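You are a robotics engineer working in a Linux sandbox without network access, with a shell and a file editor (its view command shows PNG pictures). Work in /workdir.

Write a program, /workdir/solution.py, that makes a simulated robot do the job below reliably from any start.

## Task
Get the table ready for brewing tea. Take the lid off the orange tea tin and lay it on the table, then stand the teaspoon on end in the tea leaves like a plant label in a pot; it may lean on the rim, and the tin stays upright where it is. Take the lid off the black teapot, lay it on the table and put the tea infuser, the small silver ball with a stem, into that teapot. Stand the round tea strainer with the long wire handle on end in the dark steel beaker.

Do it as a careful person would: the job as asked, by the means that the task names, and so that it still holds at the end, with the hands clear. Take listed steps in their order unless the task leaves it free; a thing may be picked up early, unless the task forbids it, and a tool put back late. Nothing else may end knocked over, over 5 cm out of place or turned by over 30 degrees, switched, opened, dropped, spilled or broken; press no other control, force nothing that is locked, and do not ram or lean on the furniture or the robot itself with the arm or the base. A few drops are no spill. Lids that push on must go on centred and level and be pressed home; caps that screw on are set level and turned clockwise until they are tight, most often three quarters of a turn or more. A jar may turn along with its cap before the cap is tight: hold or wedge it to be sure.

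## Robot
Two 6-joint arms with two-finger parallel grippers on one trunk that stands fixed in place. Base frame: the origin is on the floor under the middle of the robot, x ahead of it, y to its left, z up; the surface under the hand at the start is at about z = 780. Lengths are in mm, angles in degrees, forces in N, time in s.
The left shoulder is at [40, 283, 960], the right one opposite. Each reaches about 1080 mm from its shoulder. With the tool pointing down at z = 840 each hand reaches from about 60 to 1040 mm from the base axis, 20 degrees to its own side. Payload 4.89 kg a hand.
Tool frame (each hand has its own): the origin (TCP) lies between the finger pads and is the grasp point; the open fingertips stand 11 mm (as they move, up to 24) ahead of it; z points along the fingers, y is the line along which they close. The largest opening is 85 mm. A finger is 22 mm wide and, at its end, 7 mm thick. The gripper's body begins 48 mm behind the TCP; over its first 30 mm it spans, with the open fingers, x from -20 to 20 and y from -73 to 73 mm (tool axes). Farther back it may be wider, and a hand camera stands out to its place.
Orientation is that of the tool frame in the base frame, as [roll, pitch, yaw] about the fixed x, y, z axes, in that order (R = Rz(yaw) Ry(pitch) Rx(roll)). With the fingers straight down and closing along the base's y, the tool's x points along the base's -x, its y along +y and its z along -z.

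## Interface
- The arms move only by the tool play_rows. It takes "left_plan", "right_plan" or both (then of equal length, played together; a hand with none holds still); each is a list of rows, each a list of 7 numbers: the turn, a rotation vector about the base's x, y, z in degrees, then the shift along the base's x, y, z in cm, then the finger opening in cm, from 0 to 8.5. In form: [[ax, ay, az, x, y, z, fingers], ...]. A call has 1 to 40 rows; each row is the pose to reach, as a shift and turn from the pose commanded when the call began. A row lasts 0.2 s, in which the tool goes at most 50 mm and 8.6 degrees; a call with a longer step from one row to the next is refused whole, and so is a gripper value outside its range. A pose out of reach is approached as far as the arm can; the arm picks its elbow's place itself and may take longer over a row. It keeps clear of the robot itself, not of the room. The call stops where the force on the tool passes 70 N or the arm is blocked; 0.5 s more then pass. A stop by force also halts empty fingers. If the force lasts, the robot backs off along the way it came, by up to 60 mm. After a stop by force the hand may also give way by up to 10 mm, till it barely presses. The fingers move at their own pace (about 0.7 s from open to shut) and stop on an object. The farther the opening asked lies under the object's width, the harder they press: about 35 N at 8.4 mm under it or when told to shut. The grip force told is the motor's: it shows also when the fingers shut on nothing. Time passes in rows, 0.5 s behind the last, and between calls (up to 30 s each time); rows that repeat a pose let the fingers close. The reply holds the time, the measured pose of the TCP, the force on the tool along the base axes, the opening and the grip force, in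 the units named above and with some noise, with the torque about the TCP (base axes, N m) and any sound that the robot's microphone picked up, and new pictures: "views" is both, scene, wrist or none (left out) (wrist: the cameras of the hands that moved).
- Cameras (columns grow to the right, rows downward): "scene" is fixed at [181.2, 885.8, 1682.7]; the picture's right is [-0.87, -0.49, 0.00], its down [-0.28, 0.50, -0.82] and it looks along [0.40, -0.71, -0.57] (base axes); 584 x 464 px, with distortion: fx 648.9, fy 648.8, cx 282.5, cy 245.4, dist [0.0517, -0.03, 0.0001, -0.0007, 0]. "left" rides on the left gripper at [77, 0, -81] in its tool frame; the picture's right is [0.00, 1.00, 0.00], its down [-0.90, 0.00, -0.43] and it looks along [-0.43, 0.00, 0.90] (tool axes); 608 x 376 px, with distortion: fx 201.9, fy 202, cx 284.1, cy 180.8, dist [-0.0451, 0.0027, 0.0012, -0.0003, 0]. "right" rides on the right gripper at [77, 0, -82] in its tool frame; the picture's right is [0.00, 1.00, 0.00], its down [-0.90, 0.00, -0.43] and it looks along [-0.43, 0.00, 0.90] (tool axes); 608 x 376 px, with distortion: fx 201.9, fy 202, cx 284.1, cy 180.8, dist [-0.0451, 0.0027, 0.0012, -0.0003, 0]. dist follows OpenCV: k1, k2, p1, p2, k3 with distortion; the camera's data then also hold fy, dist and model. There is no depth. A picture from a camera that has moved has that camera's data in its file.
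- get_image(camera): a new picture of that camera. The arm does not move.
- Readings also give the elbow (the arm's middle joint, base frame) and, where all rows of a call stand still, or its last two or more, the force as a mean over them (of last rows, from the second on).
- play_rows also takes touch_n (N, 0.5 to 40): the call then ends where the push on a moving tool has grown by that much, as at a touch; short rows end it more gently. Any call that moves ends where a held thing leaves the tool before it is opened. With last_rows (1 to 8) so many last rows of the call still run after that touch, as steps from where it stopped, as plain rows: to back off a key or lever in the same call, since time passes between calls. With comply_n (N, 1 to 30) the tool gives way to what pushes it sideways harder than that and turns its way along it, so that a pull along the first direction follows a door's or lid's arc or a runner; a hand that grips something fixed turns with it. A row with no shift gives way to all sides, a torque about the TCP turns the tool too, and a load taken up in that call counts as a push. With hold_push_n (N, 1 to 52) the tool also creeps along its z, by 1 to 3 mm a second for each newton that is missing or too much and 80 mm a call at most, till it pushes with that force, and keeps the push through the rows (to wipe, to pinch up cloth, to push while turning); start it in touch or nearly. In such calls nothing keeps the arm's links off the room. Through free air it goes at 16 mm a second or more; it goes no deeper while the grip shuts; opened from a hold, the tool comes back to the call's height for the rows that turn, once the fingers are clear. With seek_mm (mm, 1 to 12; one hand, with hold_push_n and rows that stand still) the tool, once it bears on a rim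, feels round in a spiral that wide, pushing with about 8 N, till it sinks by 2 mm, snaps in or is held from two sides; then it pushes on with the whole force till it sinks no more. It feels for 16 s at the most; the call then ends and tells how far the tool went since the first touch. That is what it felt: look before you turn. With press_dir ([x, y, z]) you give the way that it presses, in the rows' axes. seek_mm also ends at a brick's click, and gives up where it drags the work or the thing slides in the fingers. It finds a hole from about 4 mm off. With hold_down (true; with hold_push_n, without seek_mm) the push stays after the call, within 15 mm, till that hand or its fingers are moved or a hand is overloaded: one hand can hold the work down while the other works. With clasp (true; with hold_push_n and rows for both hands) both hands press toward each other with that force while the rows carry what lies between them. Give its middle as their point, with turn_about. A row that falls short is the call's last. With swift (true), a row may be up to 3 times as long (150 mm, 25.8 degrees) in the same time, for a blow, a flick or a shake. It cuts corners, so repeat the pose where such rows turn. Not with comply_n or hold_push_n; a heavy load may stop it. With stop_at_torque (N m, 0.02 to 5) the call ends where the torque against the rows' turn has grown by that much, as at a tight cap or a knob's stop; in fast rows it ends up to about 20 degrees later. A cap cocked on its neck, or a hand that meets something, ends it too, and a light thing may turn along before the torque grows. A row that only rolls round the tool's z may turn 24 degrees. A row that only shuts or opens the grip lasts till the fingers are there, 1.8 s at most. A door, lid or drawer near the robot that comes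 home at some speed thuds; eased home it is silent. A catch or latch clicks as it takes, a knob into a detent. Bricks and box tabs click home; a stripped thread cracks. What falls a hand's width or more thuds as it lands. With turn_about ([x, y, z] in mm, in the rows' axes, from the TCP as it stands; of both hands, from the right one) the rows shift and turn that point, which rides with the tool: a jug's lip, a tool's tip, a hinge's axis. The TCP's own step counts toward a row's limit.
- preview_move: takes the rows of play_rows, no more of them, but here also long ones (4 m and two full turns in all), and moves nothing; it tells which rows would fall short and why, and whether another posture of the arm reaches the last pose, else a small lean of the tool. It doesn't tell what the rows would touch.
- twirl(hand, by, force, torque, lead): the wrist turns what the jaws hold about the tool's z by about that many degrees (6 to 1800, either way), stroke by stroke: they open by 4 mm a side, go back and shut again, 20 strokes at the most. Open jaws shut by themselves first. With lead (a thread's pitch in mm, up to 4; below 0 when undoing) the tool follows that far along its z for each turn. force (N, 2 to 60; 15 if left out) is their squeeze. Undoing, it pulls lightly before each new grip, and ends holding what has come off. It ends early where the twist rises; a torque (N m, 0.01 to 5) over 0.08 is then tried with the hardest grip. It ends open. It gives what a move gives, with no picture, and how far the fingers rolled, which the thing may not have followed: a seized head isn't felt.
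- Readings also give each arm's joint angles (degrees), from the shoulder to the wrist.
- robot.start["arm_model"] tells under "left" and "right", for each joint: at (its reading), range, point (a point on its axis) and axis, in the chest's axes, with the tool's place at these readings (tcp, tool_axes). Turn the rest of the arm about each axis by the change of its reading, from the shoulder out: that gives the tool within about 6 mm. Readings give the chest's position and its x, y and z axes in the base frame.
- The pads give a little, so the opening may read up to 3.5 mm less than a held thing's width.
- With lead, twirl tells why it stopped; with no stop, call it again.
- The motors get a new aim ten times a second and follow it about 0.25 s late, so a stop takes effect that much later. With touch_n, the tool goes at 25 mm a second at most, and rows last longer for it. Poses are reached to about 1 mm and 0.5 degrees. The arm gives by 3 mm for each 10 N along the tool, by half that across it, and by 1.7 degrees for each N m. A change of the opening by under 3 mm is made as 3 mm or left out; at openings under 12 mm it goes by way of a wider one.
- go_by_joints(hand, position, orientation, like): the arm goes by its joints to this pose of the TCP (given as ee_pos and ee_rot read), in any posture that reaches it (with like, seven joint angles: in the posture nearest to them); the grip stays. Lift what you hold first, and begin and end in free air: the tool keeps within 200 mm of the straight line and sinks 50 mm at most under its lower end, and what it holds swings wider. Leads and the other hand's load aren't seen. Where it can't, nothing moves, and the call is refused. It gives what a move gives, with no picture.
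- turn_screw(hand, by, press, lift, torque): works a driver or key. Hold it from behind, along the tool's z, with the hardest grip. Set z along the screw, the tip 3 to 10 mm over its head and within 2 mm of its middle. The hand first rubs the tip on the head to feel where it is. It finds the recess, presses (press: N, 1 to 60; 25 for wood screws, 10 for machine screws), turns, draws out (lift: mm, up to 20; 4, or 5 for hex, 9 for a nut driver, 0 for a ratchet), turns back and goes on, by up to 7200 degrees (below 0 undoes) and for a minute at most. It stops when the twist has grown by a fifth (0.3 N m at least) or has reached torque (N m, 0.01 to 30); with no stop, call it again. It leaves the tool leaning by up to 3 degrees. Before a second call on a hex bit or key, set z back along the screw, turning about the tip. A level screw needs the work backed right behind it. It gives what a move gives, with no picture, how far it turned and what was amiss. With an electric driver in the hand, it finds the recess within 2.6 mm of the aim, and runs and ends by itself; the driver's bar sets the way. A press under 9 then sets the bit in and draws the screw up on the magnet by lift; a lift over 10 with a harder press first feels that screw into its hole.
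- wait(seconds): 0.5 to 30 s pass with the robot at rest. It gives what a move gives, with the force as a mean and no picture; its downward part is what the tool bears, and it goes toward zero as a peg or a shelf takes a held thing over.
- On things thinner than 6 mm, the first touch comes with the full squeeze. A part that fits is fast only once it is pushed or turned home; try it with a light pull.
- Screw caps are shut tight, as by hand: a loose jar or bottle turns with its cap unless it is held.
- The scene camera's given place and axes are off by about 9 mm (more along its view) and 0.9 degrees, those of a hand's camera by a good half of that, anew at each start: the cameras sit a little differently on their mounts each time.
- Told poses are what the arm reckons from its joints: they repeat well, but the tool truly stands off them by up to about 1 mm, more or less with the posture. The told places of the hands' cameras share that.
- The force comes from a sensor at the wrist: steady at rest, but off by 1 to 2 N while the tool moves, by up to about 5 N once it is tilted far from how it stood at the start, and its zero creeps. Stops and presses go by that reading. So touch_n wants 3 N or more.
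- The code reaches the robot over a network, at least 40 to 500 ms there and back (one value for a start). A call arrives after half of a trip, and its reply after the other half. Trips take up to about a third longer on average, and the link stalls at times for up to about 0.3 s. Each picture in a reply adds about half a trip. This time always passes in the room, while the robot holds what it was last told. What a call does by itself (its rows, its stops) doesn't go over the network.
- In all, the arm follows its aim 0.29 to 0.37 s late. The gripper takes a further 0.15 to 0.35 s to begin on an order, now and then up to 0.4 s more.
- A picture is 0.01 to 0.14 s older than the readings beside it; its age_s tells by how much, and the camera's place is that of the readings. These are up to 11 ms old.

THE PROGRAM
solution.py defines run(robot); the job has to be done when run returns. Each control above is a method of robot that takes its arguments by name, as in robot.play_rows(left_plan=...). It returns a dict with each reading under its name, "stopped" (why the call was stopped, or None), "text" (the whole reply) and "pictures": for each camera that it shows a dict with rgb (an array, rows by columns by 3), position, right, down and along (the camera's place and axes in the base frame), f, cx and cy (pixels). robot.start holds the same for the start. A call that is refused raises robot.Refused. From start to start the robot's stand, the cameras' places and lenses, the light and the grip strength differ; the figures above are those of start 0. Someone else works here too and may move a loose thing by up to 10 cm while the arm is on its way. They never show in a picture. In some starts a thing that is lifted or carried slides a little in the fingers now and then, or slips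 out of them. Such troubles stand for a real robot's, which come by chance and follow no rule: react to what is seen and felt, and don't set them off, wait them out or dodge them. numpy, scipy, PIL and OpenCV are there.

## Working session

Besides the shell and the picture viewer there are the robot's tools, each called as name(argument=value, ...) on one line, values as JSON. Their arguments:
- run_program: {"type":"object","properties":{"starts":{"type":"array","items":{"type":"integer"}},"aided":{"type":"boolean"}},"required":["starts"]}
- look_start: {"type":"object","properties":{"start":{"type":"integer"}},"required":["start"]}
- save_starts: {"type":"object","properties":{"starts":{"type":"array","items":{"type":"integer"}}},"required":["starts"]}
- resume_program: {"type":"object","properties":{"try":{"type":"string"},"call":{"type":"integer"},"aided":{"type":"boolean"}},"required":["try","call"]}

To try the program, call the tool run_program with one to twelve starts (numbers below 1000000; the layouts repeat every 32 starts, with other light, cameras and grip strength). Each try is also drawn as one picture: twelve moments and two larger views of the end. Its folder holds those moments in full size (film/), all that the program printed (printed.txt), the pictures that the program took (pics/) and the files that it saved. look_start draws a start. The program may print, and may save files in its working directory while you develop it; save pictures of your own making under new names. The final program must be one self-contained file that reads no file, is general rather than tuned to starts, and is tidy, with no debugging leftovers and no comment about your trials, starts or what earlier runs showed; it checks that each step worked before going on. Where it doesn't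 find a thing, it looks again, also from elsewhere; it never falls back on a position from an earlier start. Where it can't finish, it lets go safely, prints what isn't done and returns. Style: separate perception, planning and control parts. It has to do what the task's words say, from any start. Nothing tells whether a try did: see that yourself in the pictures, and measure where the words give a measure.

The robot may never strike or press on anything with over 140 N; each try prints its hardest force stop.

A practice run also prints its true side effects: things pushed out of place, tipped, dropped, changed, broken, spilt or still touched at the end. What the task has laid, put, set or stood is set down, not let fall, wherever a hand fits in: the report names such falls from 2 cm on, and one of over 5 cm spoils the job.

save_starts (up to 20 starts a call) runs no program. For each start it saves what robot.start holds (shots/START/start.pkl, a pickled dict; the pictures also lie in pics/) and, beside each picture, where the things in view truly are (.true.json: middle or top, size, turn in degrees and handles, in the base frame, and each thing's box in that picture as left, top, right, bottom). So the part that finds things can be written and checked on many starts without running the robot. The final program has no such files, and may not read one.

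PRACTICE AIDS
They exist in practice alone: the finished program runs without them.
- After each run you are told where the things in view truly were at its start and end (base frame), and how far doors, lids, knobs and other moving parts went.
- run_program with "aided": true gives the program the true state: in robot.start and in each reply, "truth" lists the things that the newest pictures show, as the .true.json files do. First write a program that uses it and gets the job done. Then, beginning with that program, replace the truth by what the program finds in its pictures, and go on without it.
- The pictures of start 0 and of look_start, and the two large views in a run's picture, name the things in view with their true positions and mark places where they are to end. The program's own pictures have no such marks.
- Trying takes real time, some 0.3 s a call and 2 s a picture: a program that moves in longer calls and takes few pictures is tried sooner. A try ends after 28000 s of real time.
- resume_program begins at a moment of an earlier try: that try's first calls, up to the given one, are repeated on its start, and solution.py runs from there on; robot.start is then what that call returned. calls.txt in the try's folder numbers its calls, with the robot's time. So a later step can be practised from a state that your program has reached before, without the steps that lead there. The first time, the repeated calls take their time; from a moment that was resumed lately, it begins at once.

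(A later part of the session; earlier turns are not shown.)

```bash
cd /workdir/dev; cat src/20_camera.py src/25_match.py; cat sum.sh fn.sh
```

```text
# =============================================================================
# Perception: pictures and the cameras' mounts
# =============================================================================

def blurred(image, sigma):
    return cv2.GaussianBlur(image, (0, 0), sigma)


def gripper_hulls(opening):
    """Convex pieces that cover the gripper, as corners in the tool frame."""
    half, tip = opening / 2, fingertip(opening)
    finger = [(half, tip), (half + 9, tip), (half + 17, tip - 20), (half + 17, tip - 38),
              (half, tip - 38)]
    links = [(half + 7, tip - 36), (half + 30, tip - 42), (half + 33, tip - 50), (66, -72),
             (12, -72), (half + 4, tip - 48)]
    palm = [(0, -50), (30, -50), (30, -70), (0, -70)]
    return [np.array([(x, side * y, z) for x in (-depth, depth) for y, z in outline])
            for side in (-1, 1) for outline, depth in ((finger, 11), (links, 14), (palm, 20))]


class View:
    """A picture of a hand's camera, with the place that it was taken from."""

    def __init__(self, picture, tool, opening, carried=()):
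        self.rgb = np.asarray(picture["rgb"], np.uint8)
        self.lens = np.array([[picture["f"], 0, picture["cx"]],
                              [0, picture.get("fy", picture["f"]), picture["cy"]], [0, 0, 1]])
        self.distortion = np.array(picture.get("dist", np.zeros(5)), float)
        axes = np.column_stack([picture[axis] for axis in ("right", "down", "along")])
        self.told = Pose(np.array(picture["position"], float), Rotation.from_matrix(axes).as_matrix())
        self.tool, self.opening, self.carried = tool, opening, carried
        self.mount(np.zeros(6), margin=14)

    def corrected(self, error):
        """The camera's pose given its mount's error: a shift and a turn in its own axes."""
        return self.told @ Pose(error[:3], Rotation.from_rotvec(error[3:], degrees=True).as_matrix())

    def mount(self, error, margin=3):
        """Takes the mount's error into account and marks what the gripper and its load leave clear."""
        self.error, self.camera = error, self.corrected(error)
        covered = np.zeros(self.rgb.shape[:2], np.uint8)
        for hull in gripper_hulls(self.opening):
            corners = np.column_stack(self.project(self.tool.at(hull), reach=np.inf))
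            cv2.fillConvexPoly(covered, cv2.convexHull(corners.round().astype(np.int32)), 1)
        for *centre, radius in self.carried:
            size = self.lens[0, 0] * radius / np.linalg.norm(centre - self.camera.p)
            cv2.circle(covered, tuple(map(int, self.project(np.array(centre)))), int(size), 1, -1)
        covered = cv2.dilate(covered, np.ones((2 * margin + 1, 2 * margin + 1), np.uint8))
        covered[:2], covered[-2:], covered[:, :2], covered[:, -2:] = 1, 1, 1, 1
        self.clear = (1 - covered).astype(np.float32)

    def of_load(self):
        """The same picture with the tool frame for its world, and the load not masked."""
        view = copy(self)
        view.told, view.tool, view.carried = self.tool.inverse() @ self.told, HERE, ()
        view.mount(self.error)
        return view

    def smoothed(self, sigma):
        """The picture blurred by sigma pixels, with values from 0 to 1."""
        return blurred(self.rgb / np.float32(255), sigma)

    def pixels(self, local, reach=2.3):
        """Columns and rows of points given in the camera's axes; far out if they are not in view."""
        depth = np.maximum(local[..., 2], 1e-3)
        x, y = local[..., 0] / depth, local[..., 1] / depth
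        square = x * x + y * y
        hidden = square > reach ** 2
        square = np.minimum(square, 5.3)
        k1, k2, p1, p2, k3 = map(float, self.distortion)
        (fx, _, cx), (_, fy, cy) = self.lens[:2].tolist()
        gain = 1 + square * (k1 + square * (k2 + square * k3)) + 2 * (p1 * y + p2 * x)
        return (np.where(hidden, -99, fx * (x * gain + p2 * square) + cx).astype(np.float32),
                np.where(hidden, -99, fy * (y * gain + p1 * square) + cy).astype(np.float32))

    def project(self, points, reach=2.3):
        return self.pixels((points - self.camera.p) @ self.camera.R, reach)

    def sample(self, image, points):
        """An image's values where a grid of points is seen; zero outside the picture."""
        return cv2.remap(image, *self.project(points), cv2.INTER_LINEAR)


def table_grid(centre, reach, step):
    """Points of the table in a square about a centre; x grows with the row, y with the column."""
    steps = np.arange(-reach, reach + step / 2, step)
    x, y = np.meshgrid(centre[0] + steps, centre[1] + steps, indexing="ij")
    return np.stack([x, y, np.full_like(x, TABLE)], -1)


def wood_grain(view, grid):
    """The table's grain as seen from straight above, and where the view shows it."""
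    shade = np.log(view.smoothed(0.7) + 0.02) @ np.float32([0.3, 0.4, 0.3])
    flat = view.sample(shade, grid)
    steep = unit(view.camera.p - grid)[..., 2] > 0.6
    shown = steep & (view.sample(view.clear, grid) > 0.99)
    return np.clip(blurred(flat, 1.0) - blurred(flat, 4.0), -0.08, 0.08), shown


def grain_matches(first, second, grid, size=16, reach=9):
    """Pairs of table points that show the same grain in two flattened views."""
    (one, one_shown), (two, two_shown) = first, second
    step, wide, pairs = grid[1, 0, 0] - grid[0, 0, 0], size + reach, []
    for row in range(wide, grid.shape[0] - wide, size):
        for column in range(wide, grid.shape[1] - wide, size):
            patch = np.s_[row - size:row + size + 1, column - size:column + size + 1]
            window = np.s_[row - wide:row + wide + 1, column - wide:column + wide + 1]
            if not (one_shown[patch].all() and two_shown[window].all()):
                continue
            fit = cv2.matchTemplate(two[window], one[patch], cv2.TM_CCOEFF_NORMED)
            peak = np.array(np.unravel_index(fit.argmax(), fit.shape))
            if fit.max() < 0.55 or peak.min() == 0 or peak.max() == 2 * reach:
                continue
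            near = fit[peak[0] - 1:peak[0] + 2, peak[1] - 1:peak[1] + 2]
            fine = [(a - c) / (2 * (a - 2 * b + c)) for a, b, c in (near[:, 1], near[1])]
            shift = (peak - reach + fine) * step
            pairs.append((grid[row, column], grid[row, column] + (*shift, 0)))
    return np.array(pairs).reshape(-1, 2, 3)


def calibrate(views):
    """The error of a camera's mount: the one with which its views agree on the table's grain."""
    grid = table_grid(np.mean([view.camera.p for view in views], axis=0), 440, 2.0)
    error, spread = np.zeros(6), np.array([3, 3, 6, 0.35, 0.35, 0.35])
    for reach in (9, 4):
        grains, rays = [wood_grain(view, grid) for view in views], []
        for a, b in combinations(range(len(views)), 2):
            pairs = grain_matches(grains[a], grains[b], grid, reach=reach)
            rays.append([(views[k], views[k].camera.inverse().at(pairs[:, end]))
                         for end, k in enumerate((a, b))])

        def landing(view, ray, error):
            camera = view.corrected(error)
            way = ray @ camera.R.T
            return camera.p[:2] + way[:, :2] * (TABLE - camera.p[2]) / way[:, 2:]

        def misfit(error):
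            apart = [(landing(*a, error) - landing(*b, error)).ravel() for a, b in rays]
            return np.concatenate(apart + [error / spread / 2])

        for scale in (3.0, 0.6):
            error = least_squares(misfit, error, loss="cauchy", f_scale=scale, x_scale=spread).x
        for view in views:
            view.mount(error)
    return error, int((np.abs(misfit(error)) < 1).sum() // 2)


# =============================================================================
# Perception: matching a thing's outline and colours to pictures
# =============================================================================

def ramp(value, zero, one):
    return np.clip((value - zero) / (one - zero), 0, 1)


def edge_map(view):
    """Per pixel, how clearly an edge or a thin line runs there: (cos 2a, sin 2a) times 0 to 1."""
    red, green, blue = np.moveaxis(view.smoothed(0.8), 2, 0)
    shades = np.log(np.dstack([red + 0.06, green + 0.05, blue + 0.1]))
    across, down = (cv2.Sobel(shades, cv2.CV_32F, *order) for order in ((1, 0), (0, 1)))
    tensor = blurred(np.dstack([(down * down - across * across).sum(2), (-2 * across * down).sum(2),
                                (down * down + across * across).sum(2)]), 0.8)
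    faint = 12 * np.median(tensor[..., 2][view.clear > 0])
    return tensor[..., :2] / (tensor[..., 2:] + faint)


def colour_map(view, colour):
    """Per pixel, how much it has a colour, from 0 to 1."""
    rgb = view.smoothed(1.0)
    red, green, blue = np.moveaxis(np.log(rgb + 0.015), 2, 0)
    light = green - np.median(green[view.clear > 0])
    neutral = ramp(red - green, 0.2, 0.08) * ramp(green - blue, 0.55, 0.3)
    if colour == "any":
        return np.ones_like(light)
    if colour == "gold":
        gold = ramp(green - blue, 0.5, 0.9) * ramp(red - green, 0.32, 0.2) * ramp(light, 0, 0.4)
        return np.maximum(gold, 0.7 * ramp(rgb[..., 1], 0.8, 0.95))
    return {"steel": neutral * ramp(light, -0.2, 0.3), "grey": neutral,
            "dark": ramp(light, 0, -0.6), "black": ramp(light, -0.8, -1.4)}[colour]


@lru_cache(maxsize=48)
def graded_map(view, kind, grade):
    """A map ("edge" or a colour) in thousandths, more blurred with each grade."""
    if grade:
        return blurred(graded_map(view, kind, 0), 2 ** (grade / 2 - 1))
    values = edge_map(view) if kind == "edge" else colour_map(view, kind)[..., None]
    return (1000 * np.dstack([values * view.clear[..., None], view.clear])).astype(np.int16)


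def evidence(view, kind, sigma, pixels):
    """A map's values at a grid of pixels, blurred by about sigma; the last is the visibility."""
    grade = max(0, int(round(2 * np.log2(max(sigma, 0.1)) + 2)))
    return cv2.remap(graded_map(view, kind, grade), *pixels, cv2.INTER_LINEAR) / np.float32(1000)


def line(points, weight=1.0, outward=False):
    """Samples along a polyline: rows of place, direction, facing and weight.

    An outward line runs anticlockwise round a wall and shows only from outside.
    A line of negative weight is one that should not be seen.
    """
    points = np.asarray(points, float)
    along = np.r_[0, np.cumsum(np.linalg.norm(np.diff(points, axis=0), axis=1))]
    stations = np.linspace(0, along[-1], max(2, int(along[-1] / 4)) + 1)
    ends = np.column_stack([np.interp(stations, along, column) for column in points.T])
    way = unit(np.diff(ends, axis=0))
    middles = (stations[1:] + stations[:-1]) / 2
    places = np.column_stack([np.interp(middles, along, column) for column in points.T])
    return np.column_stack([places, way, np.cross(way, UP) * outward, np.full(len(way), weight)])


def oval(radius, height, x=0.0, width=None, count=48):
    angles = np.linspace(0, 2 * np.pi, count + 1)
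    return np.column_stack([x + radius * np.cos(angles), (width or radius) * np.sin(angles),
                            np.full(count + 1, height)])


def rounded_square(half, corner, height):
    arc = oval(corner, height, count=24)[:7] + (half - corner, half - corner, 0)
    points = np.vstack([arc @ turn(UP, quarter * 90).T for quarter in range(4)])
    return np.vstack([points, points[:1]])


def mirrored(points):
    return np.array(points, float) * (1, -1, 1)


class Look:
    """How a thing looks, in its own frame: its lines, its round bodies and its colour."""

    def __init__(self, lines, colour="any", spots=None, globes=(), weight=0.5):
        self.lines = np.vstack(lines).astype(np.float32)
        self.spots = self.lines[::8, :3] if spots is None else np.array(spots, np.float32)
        self.colour, self.weight = colour, weight * (colour != "any")
        self.globes = [(np.float32(centre), np.float32(radii), part) for centre, radii, part in globes]

    def outline(self, eyes, stride):
        """Places, directions and weights of the line samples as seen from eyes (its own frame)."""
        lines, count = self.lines[::stride], len(eyes)
        facing = eyes @ lines[:, 6:9].T >= (lines[:, :3] * lines[:, 6:9]).sum(axis=1)
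        parts = [(np.broadcast_to(lines[:, :3], (count, len(lines), 3)),
                  np.broadcast_to(lines[:, 3:6], (count, len(lines), 3)), facing * lines[:, 9])]
        for centre, radii, weight in self.globes:
            eye = ((eyes - centre) / radii)[:, None]
            nearness = np.minimum(1 / (eye * eye).sum(axis=2, keepdims=True), 1)
            u = unit(np.cross(eye, np.float32([0.6, 0.8, 0.0]) + 1e-3))
            v = unit(np.cross(eye, u))
            samples = max(6, int(1.5 * radii[0] / stride))
            angles = np.linspace(0, 2 * np.pi, samples, False, dtype=np.float32)[:, None]
            rim = eye * nearness + np.sqrt(1 - nearness) * (u * np.cos(angles) + v * np.sin(angles))
            parts.append((centre + rim * radii, (v * np.cos(angles) - u * np.sin(angles)) * radii,
                          np.full((count, samples), weight, np.float32)))
        return [np.concatenate(column, axis=1) for column in zip(*parts)]

    def fit(self, views, places, turns, slack=0.0):
        """How well each of some poses agrees with the views, up to 1; slack (mm) blurs them."""
        sums = np.zeros((4, len(places)))
        stride = max(1, int(slack / 2))
        for view in views:
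            origins = ((places - view.camera.p) @ view.camera.R).astype(np.float32)
            axes = (turns.transpose(0, 2, 1) @ view.camera.R).astype(np.float32)
            distance = np.linalg.norm(origins + self.spots.mean(axis=0) @ axes, axis=1)
            trust = np.minimum(1, 280 / distance) ** 2
            sigma = 0.4 * slack * view.lens[0, 0] / np.percentile(distance, 30)
            points, ways, weights = self.outline(-(axes @ origins[..., None])[..., 0], stride)
            local, ways = origins[:, None] + points @ axes, ways @ axes
            du, dv = (ways[..., k] * local[..., 2] - local[..., k] * ways[..., 2] for k in (0, 1))
            seen = evidence(view, "edge", sigma, view.pixels(local))
            agree = seen[..., 0] * (du * du - dv * dv) + seen[..., 1] * 2 * du * dv
            agree /= du * du + dv * dv + 1e-3
            counted = np.maximum(weights, 0)
            scale = trust / counted.sum(axis=1)
            spots = evidence(view, self.colour, sigma,
                             view.pixels(origins[:, None] + self.spots @ axes))
            sums += [scale * (weights * agree).sum(axis=1), scale * (counted * seen[..., 2]).sum(axis=1),
                     *(trust * spots.mean(axis=1).T)]
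        edges, colours = sums[0::2] / (sums[1::2] + 0.12)
        return edges * (1 - self.weight + self.weight * colours) + 0.1 * colours * np.minimum(sums[1], 1)


Match = namedtuple("Match", "fit pose")
BATCH = 2000      # so many poses are judged at a time


def search(look, views, frame, rest, shifts, turns, allowed=None, doubt=0.0):
    """The poses of a thing that agree best with the views, the best first.

    The thing may be off its pose rest, given in a frame, by up to shifts along
    and turns about that frame's axes. allowed(places) rules places out, and
    doubt is taken off the fit for each millimetre that the thing is off.
    """
    limits = np.array([*shifts, *turns], float)
    squares = (rest.at(look.lines[:, :3]) ** 2).mean(axis=0)
    per_mm = np.r_[1, 1, 1, np.degrees(1 / np.maximum(np.sqrt(squares.sum() - squares), 20))]
    slack = float(np.clip((limits / per_mm).max() / 2.5, 1.5, 8))

    def posed(offsets):
        R = frame.R @ Rotation.from_rotvec(offsets[:, 3:], degrees=True).as_matrix()
        return frame.at(offsets[:, :3]) + R @ rest.p, R @ rest.R

    def fits(offsets, slack):
        found = np.full(len(offsets), -1.0)
        for first in range(0, len(offsets), BATCH):
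            places, R = posed(offsets[first:first + BATCH])
            good = np.flatnonzero(allowed(places) if allowed else np.ones(len(places)))
            if len(good):
                off = np.linalg.norm(offsets[first + good] / per_mm, axis=1)
                found[first + good] = look.fit(views, places[good], R[good], slack) - doubt * off
        return found

    def lattice(axes):
        return np.stack(np.meshgrid(*map(np.float32, axes), indexing="ij", copy=False), -1)

    grid = lattice([np.linspace(-limit, limit, 2 * int(np.ceil(limit / step)) + 1)
                    for limit, step in zip(limits, slack * per_mm)])
    found = fits(grid.reshape(-1, 6), slack).reshape(grid.shape[:-1])
    peaks = (found == maximum_filter(found, 3)) & (found > -1)
    offsets = grid[peaks][np.argsort(-found[peaks])[:40]]
    moves = lattice([(-1, 0, 1) if limit else (0,) for limit in limits]).reshape(-1, 6) * per_mm
    while len(offsets) and slack > 0.3:
        slack /= 2
        for _ in range(2):
            tried = np.clip(offsets[:, None] + slack * moves, -limits, limits)
            found = fits(tried.reshape(-1, 6), slack).reshape(len(offsets), -1)
            offsets, found = tried[np.arange(len(tried)), found.argmax(axis=1)], found.max(axis=1)
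        order = np.argsort(-found)[:max(3, len(offsets) // 2)]
        offsets, found = offsets[order], found[order]
    return [Match(float(fit), Pose(p, R)) for fit, p, R in zip(found, *posed(offsets))] if len(offsets) else []
#!/bin/bash
# sum.sh run : condensed story of a run
grep -E "DROPS|INJECT|TRUTH|PRINT|find|stands|lay/set_down/feel" /workdir/runs/$1/log.txt | grep -v "reach 480" | sed -E 's/ z \[[^]]*\]//; s/ cpu.*//; s/\{.name.*centre.: (\[[^]]*\]).*tilt.: ([0-9]+).*/\1 tilt \2/; s/ e \[.*//; s/\.0//g' | awk '{k=$0} k==p{n++;next} {if(n)print "      x" n+1; n=0; p=k; print}' | cut -c1-120
f () 
{ 
    awk -v a="$2" -v b="$3" '{ if ($1+0>0) t=$1+0; if (t>=a && t<=b) print }' $1/log.txt | grep -v "PIC\|nearby\|rest/go\|hunt/go" | sed 's/the force on the tool changed.*/touch/; s/; the commanded.*//; s/stopped in row/row/; s/ T \[.*\] / /' | cut -c1-175
}
```

```bash
cd /workdir/runs; ls | tail -40; . ../dev/fn.sh; ../dev/sum.sh 020_start40 | head -60; echo; ../dev/sum.sh 021_start40 | head -40
```

```text
015_start23
015_start24
015_start25
016_start1
016_start2
016_start4
018_start18
018_start20
018_start21
018_start23
018_start25
018_start3
018_start5
018_start8
019_start28
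019_start29
019_start30
019_start31
019_start33
019_start35
019_start36
019_start37
020_start26
020_start27
020_start32
020_start34
020_start38
020_start39
020_start40
020_start41
021_start26
021_start27
021_start34
021_start38
021_start40
021_start41
021_start42
021_start43
021_start44
021_start45
DROPS {'tin lid': 9, 'strainer': 18, 'infuser': 4}
INJECTED DROP tin lid
PRINT Trouble: the tin lid slipped out of the fingers.
PRINT Trouble: the left hand stopped on its way: it fell short.
   TRUTH tin lid [830, 149, 887] -> [830, 143, 894] yaw -90 -> -89 tilt 13
   find tin lid True 0.71 reach 170
   find tin lid True 0.74 reach 60
PRINT Trouble: the tin has been moved.
   TRUTH tin [830, 149, 836] -> [832, 147, 836] yaw -90 -> -89 tilt 0
   TRUTH tin lid [830, 143, 894] -> [832, 141, 894] yaw -89 -> -89 tilt 13
   TRUTH tin [832, 147, 836] -> [834, 142, 836] yaw -89 -> -90 tilt 0
   TRUTH tin lid [832, 141, 894] -> [834, 136, 894] yaw -89 -> -90 tilt 13
PRINT Trouble: the tin has been moved.
   TRUTH tin [835, 141, 836] -> [837, 137, 836] yaw -90 -> -90 tilt 0
   TRUTH tin lid [835, 135, 894] -> [837, 132, 894] yaw -90 -> -90 tilt 13
   TRUTH tin [837, 137, 836] -> [839, 132, 836] yaw -90 -> -91 tilt 0
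   TRUTH tin lid [837, 132, 894] -> [839, 126, 894] yaw -90 -> -91 tilt 13
PRINT Trouble: the tin has been moved.
   TRUTH tin [840, 131, 836] -> [842, 128, 836] yaw -91 -> -91 tilt 0
   TRUTH tin lid [840, 125, 894] -> [842, 122, 894] yaw -91 -> -91 tilt 13
   TRUTH tin [842, 128, 836] -> [845, 122, 836] yaw -91 -> -92 tilt 0
   TRUTH tin lid [842, 122, 894] -> [845, 116, 894] yaw -91 -> -92 tilt 13
PRINT Trouble: the tin has been moved.
   TRUTH tin [845, 121, 836] -> [847, 119, 836] yaw -92 -> -92 tilt 0
   TRUTH tin lid [845, 116, 894] -> [847, 113, 894] yaw -92 -> -92 tilt 13
   TRUTH tin [847, 119, 836] -> [849, 113, 836] yaw -92 -> -92 tilt 0
   TRUTH tin lid [847, 113, 894] -> [849, 107, 894] yaw -92 -> -92 tilt 13
PRINT Trouble: the tin has been moved.
   TRUTH tin [850, 112, 836] -> [852, 108, 836] yaw -92 -> -93 tilt 0
   TRUTH tin lid [850, 106, 894] -> [852, 103, 894] yaw -92 -> -93 tilt 13
   TRUTH tin [852, 108, 836] -> [855, 103, 836] yaw -93 -> -93 tilt 0
   TRUTH tin lid [852, 103, 894] -> [854, 97, 894] yaw -93 -> -93 tilt 13
PRINT Trouble: the tin has been moved.
 369.9 r open_teapot/lay/set_down/feel n12 at [ 919.3 -228.9  826.8]
   TRUTH teapot lid [780, -150, 896] -> [920, -229, 798] yaw -90 -> -90 tilt 0
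INJECTED DROP infuser
PRINT Trouble: the infuser slipped out of the fingers.
   find infuser True 0.72 reach 170
   find infuser True 0.72 reach 60
   TRUTH infuser [780, -150, 927] -> [781, -151, 842] yaw -69 -> -68 tilt 0
   stands infuser True 0.6 [781, -151, 842] tilt 0
INJECTED DROP strainer
PRINT Trouble: the strainer slipped out of the fingers.
   TRUTH strainer [580, 20, 804] -> [604, 333, 783] yaw 0 -> 162 tilt 166
   find strainer False  reach 170
   find strainer True 0.72 reach 170
   find strainer True 0.82 reach 60
   TRUTH strainer [752, 299, 963] -> [772, 296, 870] yaw 171 -> -10 tilt 102
   stands strainer True 0.46 [772, 296, 870] tilt 102
PRINT Not done: take the lid off the tin; stand the teaspoon in the tin.

DROPS {'tin lid': 9, 'strainer': 18, 'infuser': 4}
INJECTED DROP tin lid
PRINT Trouble: the tin lid slipped out of the fingers.
   find tin lid True 0.68 reach 170
   find tin lid True 0.79 reach 60
PRINT Trouble: the left hand stopped on its way: it fell short.
      x2
PRINT Trouble: the tin lid met no table where it was to lie.
      x29
PRINT Not done: take the lid off the tin; stand the teaspoon in the tin; take the lid off the teapot; put the infuser in
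```

```bash
cd /workdir/runs; for d in */; do if [ -f $d/log.txt ] && ! grep -q INJECT $d/log.txt; then grep -H "slipped out" $d/log.txt; fi; done | cut -c1-140
```

```text
014_start18//log.txt:PRINT Trouble: the spoon slipped out of the fingers.
014_start18//log.txt:PRINT Trouble: the infuser slipped out of the fingers.
014_start20//log.txt:PRINT Trouble: the tin lid slipped out of the fingers.
014_start21//log.txt:PRINT Trouble: the spoon slipped out of the fingers.
014_start21//log.txt:PRINT Trouble: the infuser slipped out of the fingers.
014_start23//log.txt:PRINT Trouble: the infuser slipped out of the fingers.
014_start23//log.txt:PRINT Trouble: the strainer slipped out of the fingers.
015_start20//log.txt:PRINT Trouble: the tin lid slipped out of the fingers.
015_start20//log.txt:PRINT Trouble: the tin lid slipped out of the fingers.
015_start20//log.txt:PRINT Trouble: the spoon slipped out of the fingers.
015_start20//log.txt:PRINT Trouble: the spoon slipped out of the fingers.
015_start23//log.txt:PRINT Trouble: the tin lid slipped out of the fingers.
015_start23//log.txt:PRINT Trouble: the spoon slipped out of the fingers.
015_start23//log.txt:PRINT Trouble: the spoon slipped out of the fingers.
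015_start23//log.txt:PRINT Trouble: the spoon slipped out of the fingers.
015_start23//log.txt:PRINT Trouble: the strainer slipped out of the fingers.
015_start25//log.txt:PRINT Trouble: the spoon slipped out of the fingers.
015_start25//log.txt:PRINT Trouble: the spoon slipped out of the fingers.
015_start25//log.txt:PRINT Trouble: the spoon slipped out of the fingers.
015_start25//log.txt:PRINT Trouble: the spoon slipped out of the fingers.
018_start23//log.txt:PRINT Trouble: the spoon slipped out of the fingers.
018_start5//log.txt:PRINT Trouble: the spoon slipped out of the fingers.
```

```bash
cd /workdir/runs; . ../dev/fn.sh; grep -B6 -A14 "tin lid slipped" 014_start20/log.txt | sed 's/the force on the tool changed.*/touch/; s/ T \[.*\] / /' | cut -c1-190 | head -40; echo ------; grep -A70 "INJECTED DROP tin lid" 020_start40/log.txt | grep -v "PIC\|rest/go\|hunt/go" | sed 's/the force on the tool changed.*/touch/; s/ T \[.*\] / /' | cut -c1-190
```

```text
  85.3 l open_tin/move n7 at [830.7 149.9 906.2] e [0.2 0.2 0.2] w 81.9 F [-0.3  0.6  0. ] 
  87.0 l open_tin/move n5 at [830.8 149.9 943.9] e [ 0.3  0.2 -0.1] w 81.9 F [-0.1  0.4  0.2] 
   bare [890.6 390.2] True
  92.4 l open_tin/lay/set_down/go n22 at [865.2 250.2 925.4] e [-0.4  0.3  0.2] w 81.9 F [0.2 0.2 0.2] 
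  97.5 l open_tin/lay/set_down/go n22 at [887.2 354.1 906.6] e [ 0.4 -0.3  0.3] w 81.5 F [0.5 0.3 0.2] 
 100.2 l open_tin/lay/set_down/go n10 at [891.2 390.2 831.9] e [0.4 0.3 0.1] w 70.7 F [0.3 0.3 0.1] STOP stopped in row 10 (left hand): the held thing left the tool; the commanded pose is no
PRINT Trouble: the tin lid slipped out of the fingers.
 105.1 l clear/let_go/fingers n3 at [891.2 390.2 831.9] e [0. 0. 0.] w 85.0 F [0.2 0.3 0.4] 
 107.3 l clear/let_go/move n8 at [890.7 390.1 892.1] e [-0.4 -0.5  0.2] w 85.0 F [ 0.   0.1 -0.2] 
 112.5 l clear/rest/go n22 at [ 544.9  409.3 1119.7] e [ 0.4 -0.1 -0.5] w 85.0 F [-0.1  0.2  0. ] 
 114.2 l clear/rest/go n5 at [ 470.2  399.4 1120.3] e [ 0.2 -0.6  0.3] w 85.0 F [0.2 0.5 0.8] 
 115.9 r clear/let_go/fingers n3 at [812.  149.5 829.9] e [-0.4 -0.5 -0.1] w 84.7 F [0.9 0.2 0.6] 
 117.9 r clear/let_go/move n7 at [767.7 149.7 869.6] e [-0.1 -0.3 -0.5] w 84.7 F [ 1.7  0.8 -0.1] 
 123.2 r open_tin/hunt/rest/go n22 at [ 548.8 -377.4 1118.9] e [-0.9 -0.2 -0.2] w 84.7 F [ 0.7 -0.3 -0.5] 
 124.7 r open_tin/hunt/rest/go n4 at [ 469.6 -399.8 1119.9] e [-0.4  0.2 -0.1] w 84.7 F [-0.1 -0.5 -0.1] 
 128.2 l open_tin/hunt/go n14 at [897.3 389.9 959.2] e [-0.2 -0.5 -0.4] w 85.0 F [0.  0.6 0.5] 
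   TRUTH tin lid [830.0, 150.0, 887.0] -> [890.0, 391.0, 789.0] yaw -90.0 -> -89.0 tilt 0 z [780.0, 798.0]
 128.2 PIC 20 left open_tin/hunt
   nearby tin fit 0.32 off 4.5
   note tin lid[1] [892.  390.7 780. ] yaw 2.0 err [ 2.  -0.3  0. ] yaw -89.0
   find tin lid True 0.81 reach 170 cpu 0.3
------
INJECTED DROP tin lid
  94.2 l open_tin/move n5 at [830.7 155.2 929.3] e [ 2.   6.2 -8.5] w 29.1 F [ 1.2 16.6 17.6] STOP the held thing left the tool
PRINT Trouble: the tin lid slipped out of the fingers.
 100.2 l clear/let_go/fingers n3 at [831.5 159.  931.9] e [0.8 3.8 2.6] w 84.9 F [0.1 0.7 0. ] 
 102.3 l clear/let_go/move n7 at [829.  147.9 979.1] e [ -2.2 -10.3 -12.8] w 84.9 F [0.8 1.  0. ] 
PRINT Trouble: the left hand stopped on its way: it fell short.
 103.7 l clear/let_go/fingers n3 at [829.  148.  978.9] e [ 0.   0.1 -0.2] w 84.9 F [ 0.8  1.6 -0.3] 
 105.8 l clear/let_go/move n7 at [ 828.7  147.8 1039.4] e [-0.5 -0.3  0.3] w 84.9 F [0.4 0.9 0. ] 
 114.5 r clear/let_go/fingers n3 at [810.9 149.4 829.9] e [-0.4  0.2 -0.1] w 85.2 F [-0.7  1.7 -0.9] 
 116.9 r clear/let_go/move n8 at [766.3 148.5 870. ] e [-0.4  0.1 -0.1] w 85.2 F [-0.5  1.2 -0.6] 
   TRUTH tin lid [830.0, 149.0, 887.0] -> [830.0, 143.0, 894.0] yaw -90.0 -> -89.0 tilt 13 z [876.0, 912.0]
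   note tin lid[0] [831.3 142.5 878. ] yaw -0.5 err [ 1.3 -0.5 -7. ] yaw -89.0
   find tin lid True 0.71 reach 170 cpu 0.2
   note tin lid[0] [831.1 142.8 878. ] yaw 0.2 err [ 1.1 -0.2 -7. ] yaw -89.0
   find tin lid True 0.74 reach 60 cpu 0.2
 136.2 l open_tin/go n22 at [838.8 148.  955.7] e [ 0.1  0.5 -0.1] w 84.9 F [0.9 1.  1. ] 
 139.0 l open_tin/go n10 at [831.8 143.2 938.1] e [ 0.7  0.4 -0. ] w 84.9 F [0.4 1.2 0. ] 
   nearby tin lid fit 0.55 off 6.2
   note tin lid[0] [827.2 142.5 878. ] yaw 4.9 err [-2.8 -0.5 -7. ] yaw -89.0
PRINT Trouble: the tin has been moved.
 140.7 l open_tin/go n2 at [827.3 142.7 938. ] e [ 0.1  0.2 -0.1] w 84.9 F [0.2 0.8 0.1] 
   nearby tin lid fit 0.55 off 1.6
   note tin lid[0] [827.8 141.6 878. ] yaw 3.8 err [-2.2 -1.4 -7. ] yaw -89.0
 145.9 r open_tin/go n21 at [698.  132.8 930.5] e [-0.6 -0.1  0.1] w 85.2 F [-0.7  1.6 -0.9] 
   nearby tin lid fit 0.56 off 0.4
   note tin lid[0] [827.8 141.3 878. ] yaw 3.5 err [-2.2 -1.7 -7. ] yaw -89.0
 148.9 r open_tin/feel n10 at [727.1 135.4 903.6] e [-1.2  0.2 -0. ] w 85.2 F [-1.2  1.2 -1.2] 
   nearby tin lid fit 0.57 off 0.2
   note tin lid[0] [827.8 141.3 878. ] yaw 3.8 err [-2.2 -1.7 -7. ] yaw -89.0
 151.7 r open_tin/feel n9 at [753.7 136.5 880.2] e [-0.6  0.1  0. ] w 85.2 F [-0.7  1.8 -0.7] 
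   nearby tin lid fit 0.57 off 0.2
   note tin lid[0] [827.8 141.3 878. ] yaw 4.2 err [-2.2 -1.7 -7. ] yaw -89.0
 154.6 r open_tin/feel n9 at [779.4 137.5 856.7] e [-0.8 -0.3 -0.1] w 85.2 F [-0.4  1.7 -0.4] 
   nearby tin lid fit 0.56 off 0.0
   note tin lid[0] [827.8 141.3 878. ] yaw 4.2 err [-2.2 -1.7 -7. ] yaw -89.0
 156.8 r open_tin/feel n6 at [796.1 138.8 842.4] e [-0.4 -0.2  0.4] w 85.2 F [-0.8  2.1 -0.1] 
   TRUTH tin [830.0, 149.0, 836.0] -> [832.0, 147.0, 836.0] yaw -90.0 -> -89.0 tilt 0 z [780.0, 893.0]
   TRUTH tin lid [830.0, 143.0, 894.0] -> [832.0, 141.0, 894.0] yaw -89.0 -> -89.0 tilt 13 z [876.0, 912.0]
   nearby tin lid fit 0.52 off 3.1
   note tin lid[0] [829.2 143.2 878. ] yaw 5.7 err [-2.8  2.2 -7. ] yaw -89.0
 158.8 r open_tin/feel n5 at [811.1 141.2 830.1] e [-0.2 -0.2  0.1] w 85.2 F [-0.6  1.7 -0.3] 
   nearby tin lid fit 0.55 off 5.5
   note tin lid[0] [829.4 139.1 878. ] yaw 3.0 err [-2.6 -1.9 -7. ] yaw -89.0
 160.8 r open_tin/fingers n3 at [811.  141.1 830.3] e [-0.3 -0.3  0.3] w 74.4 F [-0.6  1.8  0.1] 
   TRUTH tin [832.0, 147.0, 836.0] -> [834.0, 142.0, 836.0] yaw -89.0 -> -90.0 tilt 0 z [780.0, 893.0]
   TRUTH tin lid [832.0, 141.0, 894.0] -> [834.0, 136.0, 894.0] yaw -89.0 -> -90.0 tilt 13 z [876.0, 912.0]
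   nearby tin lid fit 0.54 off 6.2
   note tin lid[0] [831.5 133.6 878. ] yaw 3.7 err [-2.5 -2.4 -7. ] yaw -90.0
PRINT Trouble: the tin has been moved.
 169.6 r clear/let_go/fingers n3 at [811.  141.1 830.3] e [-0.3 -0.3  0.3] w 85.2 F [-0.9  1.6 -0.4] 
 171.9 r clear/let_go/move n8 at [766.5 136.9 870.3] e [-0.4 -0.   0.2] w 85.2 F [-0.3  1.8 -1. ] 
```

```bash
cd /workdir/runs; grep -B8 -A75 "INJECTED DROP tin lid" 021_start40/log.txt | grep -v "PIC\|rest/go\|hunt/go" | sed 's/the force on the tool changed.*/touch/; s/ T \[.*\] / /' | cut -c1-190
```

```text
   nearby tin lid fit 0.75 off 0.9
   note tin lid[0] [829.3 147.3 878. ] yaw -1.0 err [-0.7 -1.7  0. ] yaw -90.0
  78.2 l open_tin/grip/feel n2 at [828.9 147.6 912.2] e [-0.4  0.3 -0.4] w 85.2 F [0.6 0.6 0.2] 
  80.5 l open_tin/grip/feel n8 at [828.9 147.5 888.3] e [-0.4  0.2  0.2] w 85.2 F [0.5 0.2 0.2] 
   nearby tin lid fit 0.74 off 0.7
  83.2 l open_tin/grip/fingers n3 at [828.9 148.3 889.2] e [0.  0.8 0.9] w 81.6 F [1.6 3.3 2.2] 
  85.3 l open_tin/move n7 at [829.2 147.5 900. ] e [ 0.3  0.  -0.3] w 81.6 F [ 0.1  0.8 -0.4] 
INJECTED DROP tin lid
  91.2 l open_tin/move n5 at [829.1 147.4 921. ] e [  0.2  -0.1 -17.3] w 0.0 F [-0.3  1.3  5.3] STOP the held thing left the tool
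PRINT Trouble: the tin lid slipped out of the fingers.
  96.3 l clear/let_go/fingers n3 at [829.  147.4 921.4] e [-0.1  0.   0.4] w 85.2 F [0.5 1.  0.3] 
  98.5 l clear/let_go/move n7 at [828.8 147.6 978.9] e [-0.2  0.1 -2.1] w 85.2 F [ 0.3  1.3 -0.4] 
 107.2 r clear/let_go/fingers n3 at [811.9 149.  830.8] e [0.4 0.3 0.8] w 85.2 F [-1.1  1.9 -0.5] 
 109.6 r clear/let_go/move n8 at [767.9 148.6 870.4] e [1.  0.2 0.3] w 85.2 F [-0.8  1.4 -0.6] 
   note tin lid[0] [829.7 148.9 878. ] yaw -0.0 err [-0.3 -0.1 -1. ] yaw -91.0
   find tin lid True 0.68 reach 170 cpu 0.2
   note tin lid[0] [829.5 148.6 878. ] yaw -0.3 err [-0.5 -0.4 -1. ] yaw -91.0
   find tin lid True 0.79 reach 60 cpu 0.2
 125.3 l open_tin/lay_lid/take/go n7 at [829.8 148.2 938.4] e [ 0.3 -0.4  0.3] w 85.2 F [0.6 0.7 0. ] 
   nearby tin lid fit 0.61 off 1.7
   note tin lid[0] [831.  148.9 878. ] yaw -0.7 err [ 1.  -0.1 -1. ] yaw -91.0
 127.9 l open_tin/lay_lid/take/grip/feel n8 at [831.3 149.2 912.2] e [0.3 0.3 0.1] w 85.2 F [0.4 0.5 0.5] 
   nearby tin lid fit 0.61 off 0.2
   note tin lid[0] [831.  148.9 878. ] yaw -0.3 err [ 1.  -0.1 -1. ] yaw -91.0
 129.2 l open_tin/lay_lid/take/grip/feel n2 at [831.2 149.3 912.2] e [0.2 0.4 0. ] w 85.2 F [0.3 0.7 0.3] 
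 131.6 l open_tin/lay_lid/take/grip/feel n8 at [831.  148.9 888. ] e [ 0.   0.  -0.1] w 85.2 F [0.1 0.2 0.7] 
   nearby tin lid fit 0.53 off 1.1
 133.6 l open_tin/lay_lid/take/grip/fingers n3 at [830.9 148.8 888.5] e [-0.1 -0.1  0.5] w 81.6 F [-0.5  0.5  0.3] 
 135.5 l open_tin/lay_lid/take/move n6 at [830.8 149.  937.5] e [-0.2  0.1 -0.5] w 81.6 F [ 0.6  1.4 -1.4] 
   bare [930.9 289. ] True
 139.0 l open_tin/lay_lid/lay/set_down/go n10 at [933.9 287.1 857.3] e [ 3.1 -1.9 31.8] w 87.9 F [ 2.6 -4.  51.1] 
PRINT Trouble: the left hand stopped on its way: it fell short.
 141.8 l clear/set_down/go n10 at [827.7 150.7 892. ] e [ -3.2   1.9 -31.5] w 84.3 F [ 0.7  0.7 -0.4] 
PRINT Trouble: the left hand stopped on its way: it fell short.
 142.9 l clear/set_down/go n2 at [831.  148.8 923.2] e [ 0.1  0.  -0.3] w 84.3 F [ 0.7  0.3 -1.4] 
 146.1 l clear/set_down/feel n12 at [831.1 148.8 879.8] e [ 0.2  0.  -0.7] w 84.3 F [ 0.3  1.2 -1.2] 
 148.2 l clear/set_down/move n7 at [830.9 149.1 938.2] e [ 0.   0.3 -0.3] w 84.3 F [-0.2  1.  -1.7] 
PRINT Trouble: the tin lid met no table where it was to lie.
 149.4 l clear/set_down/go n2 at [831.  148.9 923.1] e [ 0.1  0.1 -0.4] w 84.0 F [ 0.2  0.6 -0.4] 
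 152.5 l clear/set_down/feel n12 at [830.5 148.3 880.2] e [-0.4 -0.5 -0.3] w 84.0 F [-0.2  0.6 -1.3] 
 154.7 l clear/set_down/move n7 at [830.4 148.8 937.7] e [-0.5  0.  -0.8] w 84.0 F [ 0.2  0.4 -1.4] 
PRINT Trouble: the tin lid met no table where it was to lie.
 155.8 l clear/set_down/go n2 at [830.5 148.8 923.4] e [-0.4  0.  -0.1] w 84.0 F [ 0.   0.4 -0.7] 
 158.9 l clear/set_down/feel n12 at [830.9 148.6 879.8] e [ 0.  -0.2 -0.7] w 84.0 F [ 0.2  1.2 -1. ] 
 161.1 l clear/set_down/move n7 at [831.  148.6 937.7] e [ 0.1 -0.2 -0.8] w 83.7 F [ 0.   0.8 -1.6] 
PRINT Trouble: the tin lid met no table where it was to lie.
 162.3 l clear/set_down/go n2 at [831.1 148.7 923.1] e [ 0.2 -0.1 -0.4] w 83.7 F [ 0.   0.4 -1.3] 
 165.4 l clear/set_down/feel n12 at [831.4 148.9 879.7] e [ 0.5  0.1 -0.8] w 83.7 F [-0.1  0.7 -0.7] 
 167.6 l clear/set_down/move n7 at [830.8 149.2 938. ] e [-0.1  0.4 -0.5] w 83.7 F [ 0.3  0.8 -1.5] 
PRINT Trouble: the tin lid met no table where it was to lie.
 168.7 l clear/set_down/go n2 at [830.8 149.1 923. ] e [-0.1  0.3 -0.5] w 83.7 F [ 0.4  1.  -0.5] 
 171.9 l clear/set_down/feel n12 at [831.3 149.1 879.6] e [ 0.4  0.3 -0.9] w 83.7 F [ 0.   0.5 -1.1] 
 174.0 l clear/set_down/move n7 at [830.7 148.9 937.8] e [-0.2  0.1 -0.7] w 83.7 F [ 0.2  0.9 -1.1] 
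PRINT Trouble: the tin lid met no table where it was to lie.
 175.2 l clear/set_down/go n2 at [830.7 148.7 922.6] e [-0.2 -0.1 -0.9] w 83.7 F [ 0.1  0.1 -0.2] 
 178.3 l clear/set_down/feel n12 at [831.2 148.6 880.1] e [ 0.3 -0.2 -0.4] w 83.1 F [ 0.4  0.7 -0.5] 
 180.4 l clear/set_down/move n7 at [830.8 148.8 938.3] e [-0.1  0.  -0.2] w 83.1 F [ 0.1  1.1 -1.7] 
PRINT Trouble: the tin lid met no table where it was to lie.
 181.6 l clear/set_down/go n2 at [831.  148.8 923. ] e [ 0.1  0.  -0.5] w 83.1 F [ 0.5  0.9 -1.8] 
 184.8 l clear/set_down/feel n12 at [831.3 148.7 879.8] e [ 0.4 -0.1 -0.7] w 83.1 F [ 0.3  1.1 -0.6] 
 186.9 l clear/set_down/move n7 at [830.6 148.9 937.7] e [-0.3  0.1 -0.8] w 83.1 F [ 0.   1.3 -1.5] 
PRINT Trouble: the tin lid met no table where it was to lie.
 188.1 l clear/set_down/go n2 at [830.5 148.9 922.6] e [-0.4  0.1 -0.9] w 83.1 F [ 0.3  1.2 -0.7] 
 191.2 l clear/set_down/feel n12 at [831.  148.8 879.8] e [ 0.1  0.  -0.7] w 83.1 F [ 0.3  1.2 -0.8] 
 193.4 l clear/set_down/move n7 at [831.1 149.  938.1] e [ 0.2  0.2 -0.4] w 83.1 F [-0.2  0.6 -1.4] 
PRINT Trouble: the tin lid met no table where it was to lie.
 194.5 l clear/set_down/go n2 at [831.  148.7 922.9] e [ 0.1 -0.1 -0.6] w 83.1 F [ 0.4  0.8 -1.4] 
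 197.7 l clear/set_down/feel n12 at [830.7 148.5 880.2] e [-0.2 -0.3 -0.3] w 82.8 F [ 0.1  0.8 -1.2] 
 199.8 l clear/set_down/move n7 at [830.7 148.6 938.4] e [-0.2 -0.2 -0.1] w 82.8 F [ 0.5  0.8 -1.3] 
PRINT Trouble: the tin lid met no table where it was to lie.
 201.0 l clear/set_down/go n2 at [830.7 148.7 923.3] e [-0.2 -0.1 -0.2] w 82.8 F [ 0.9  1.  -1.1] 
 204.1 l clear/set_down/feel n12 at [831.  148.7 879.8] e [ 0.1 -0.1 -0.7] w 82.8 F [ 0.2  1.2 -0.8] 
```

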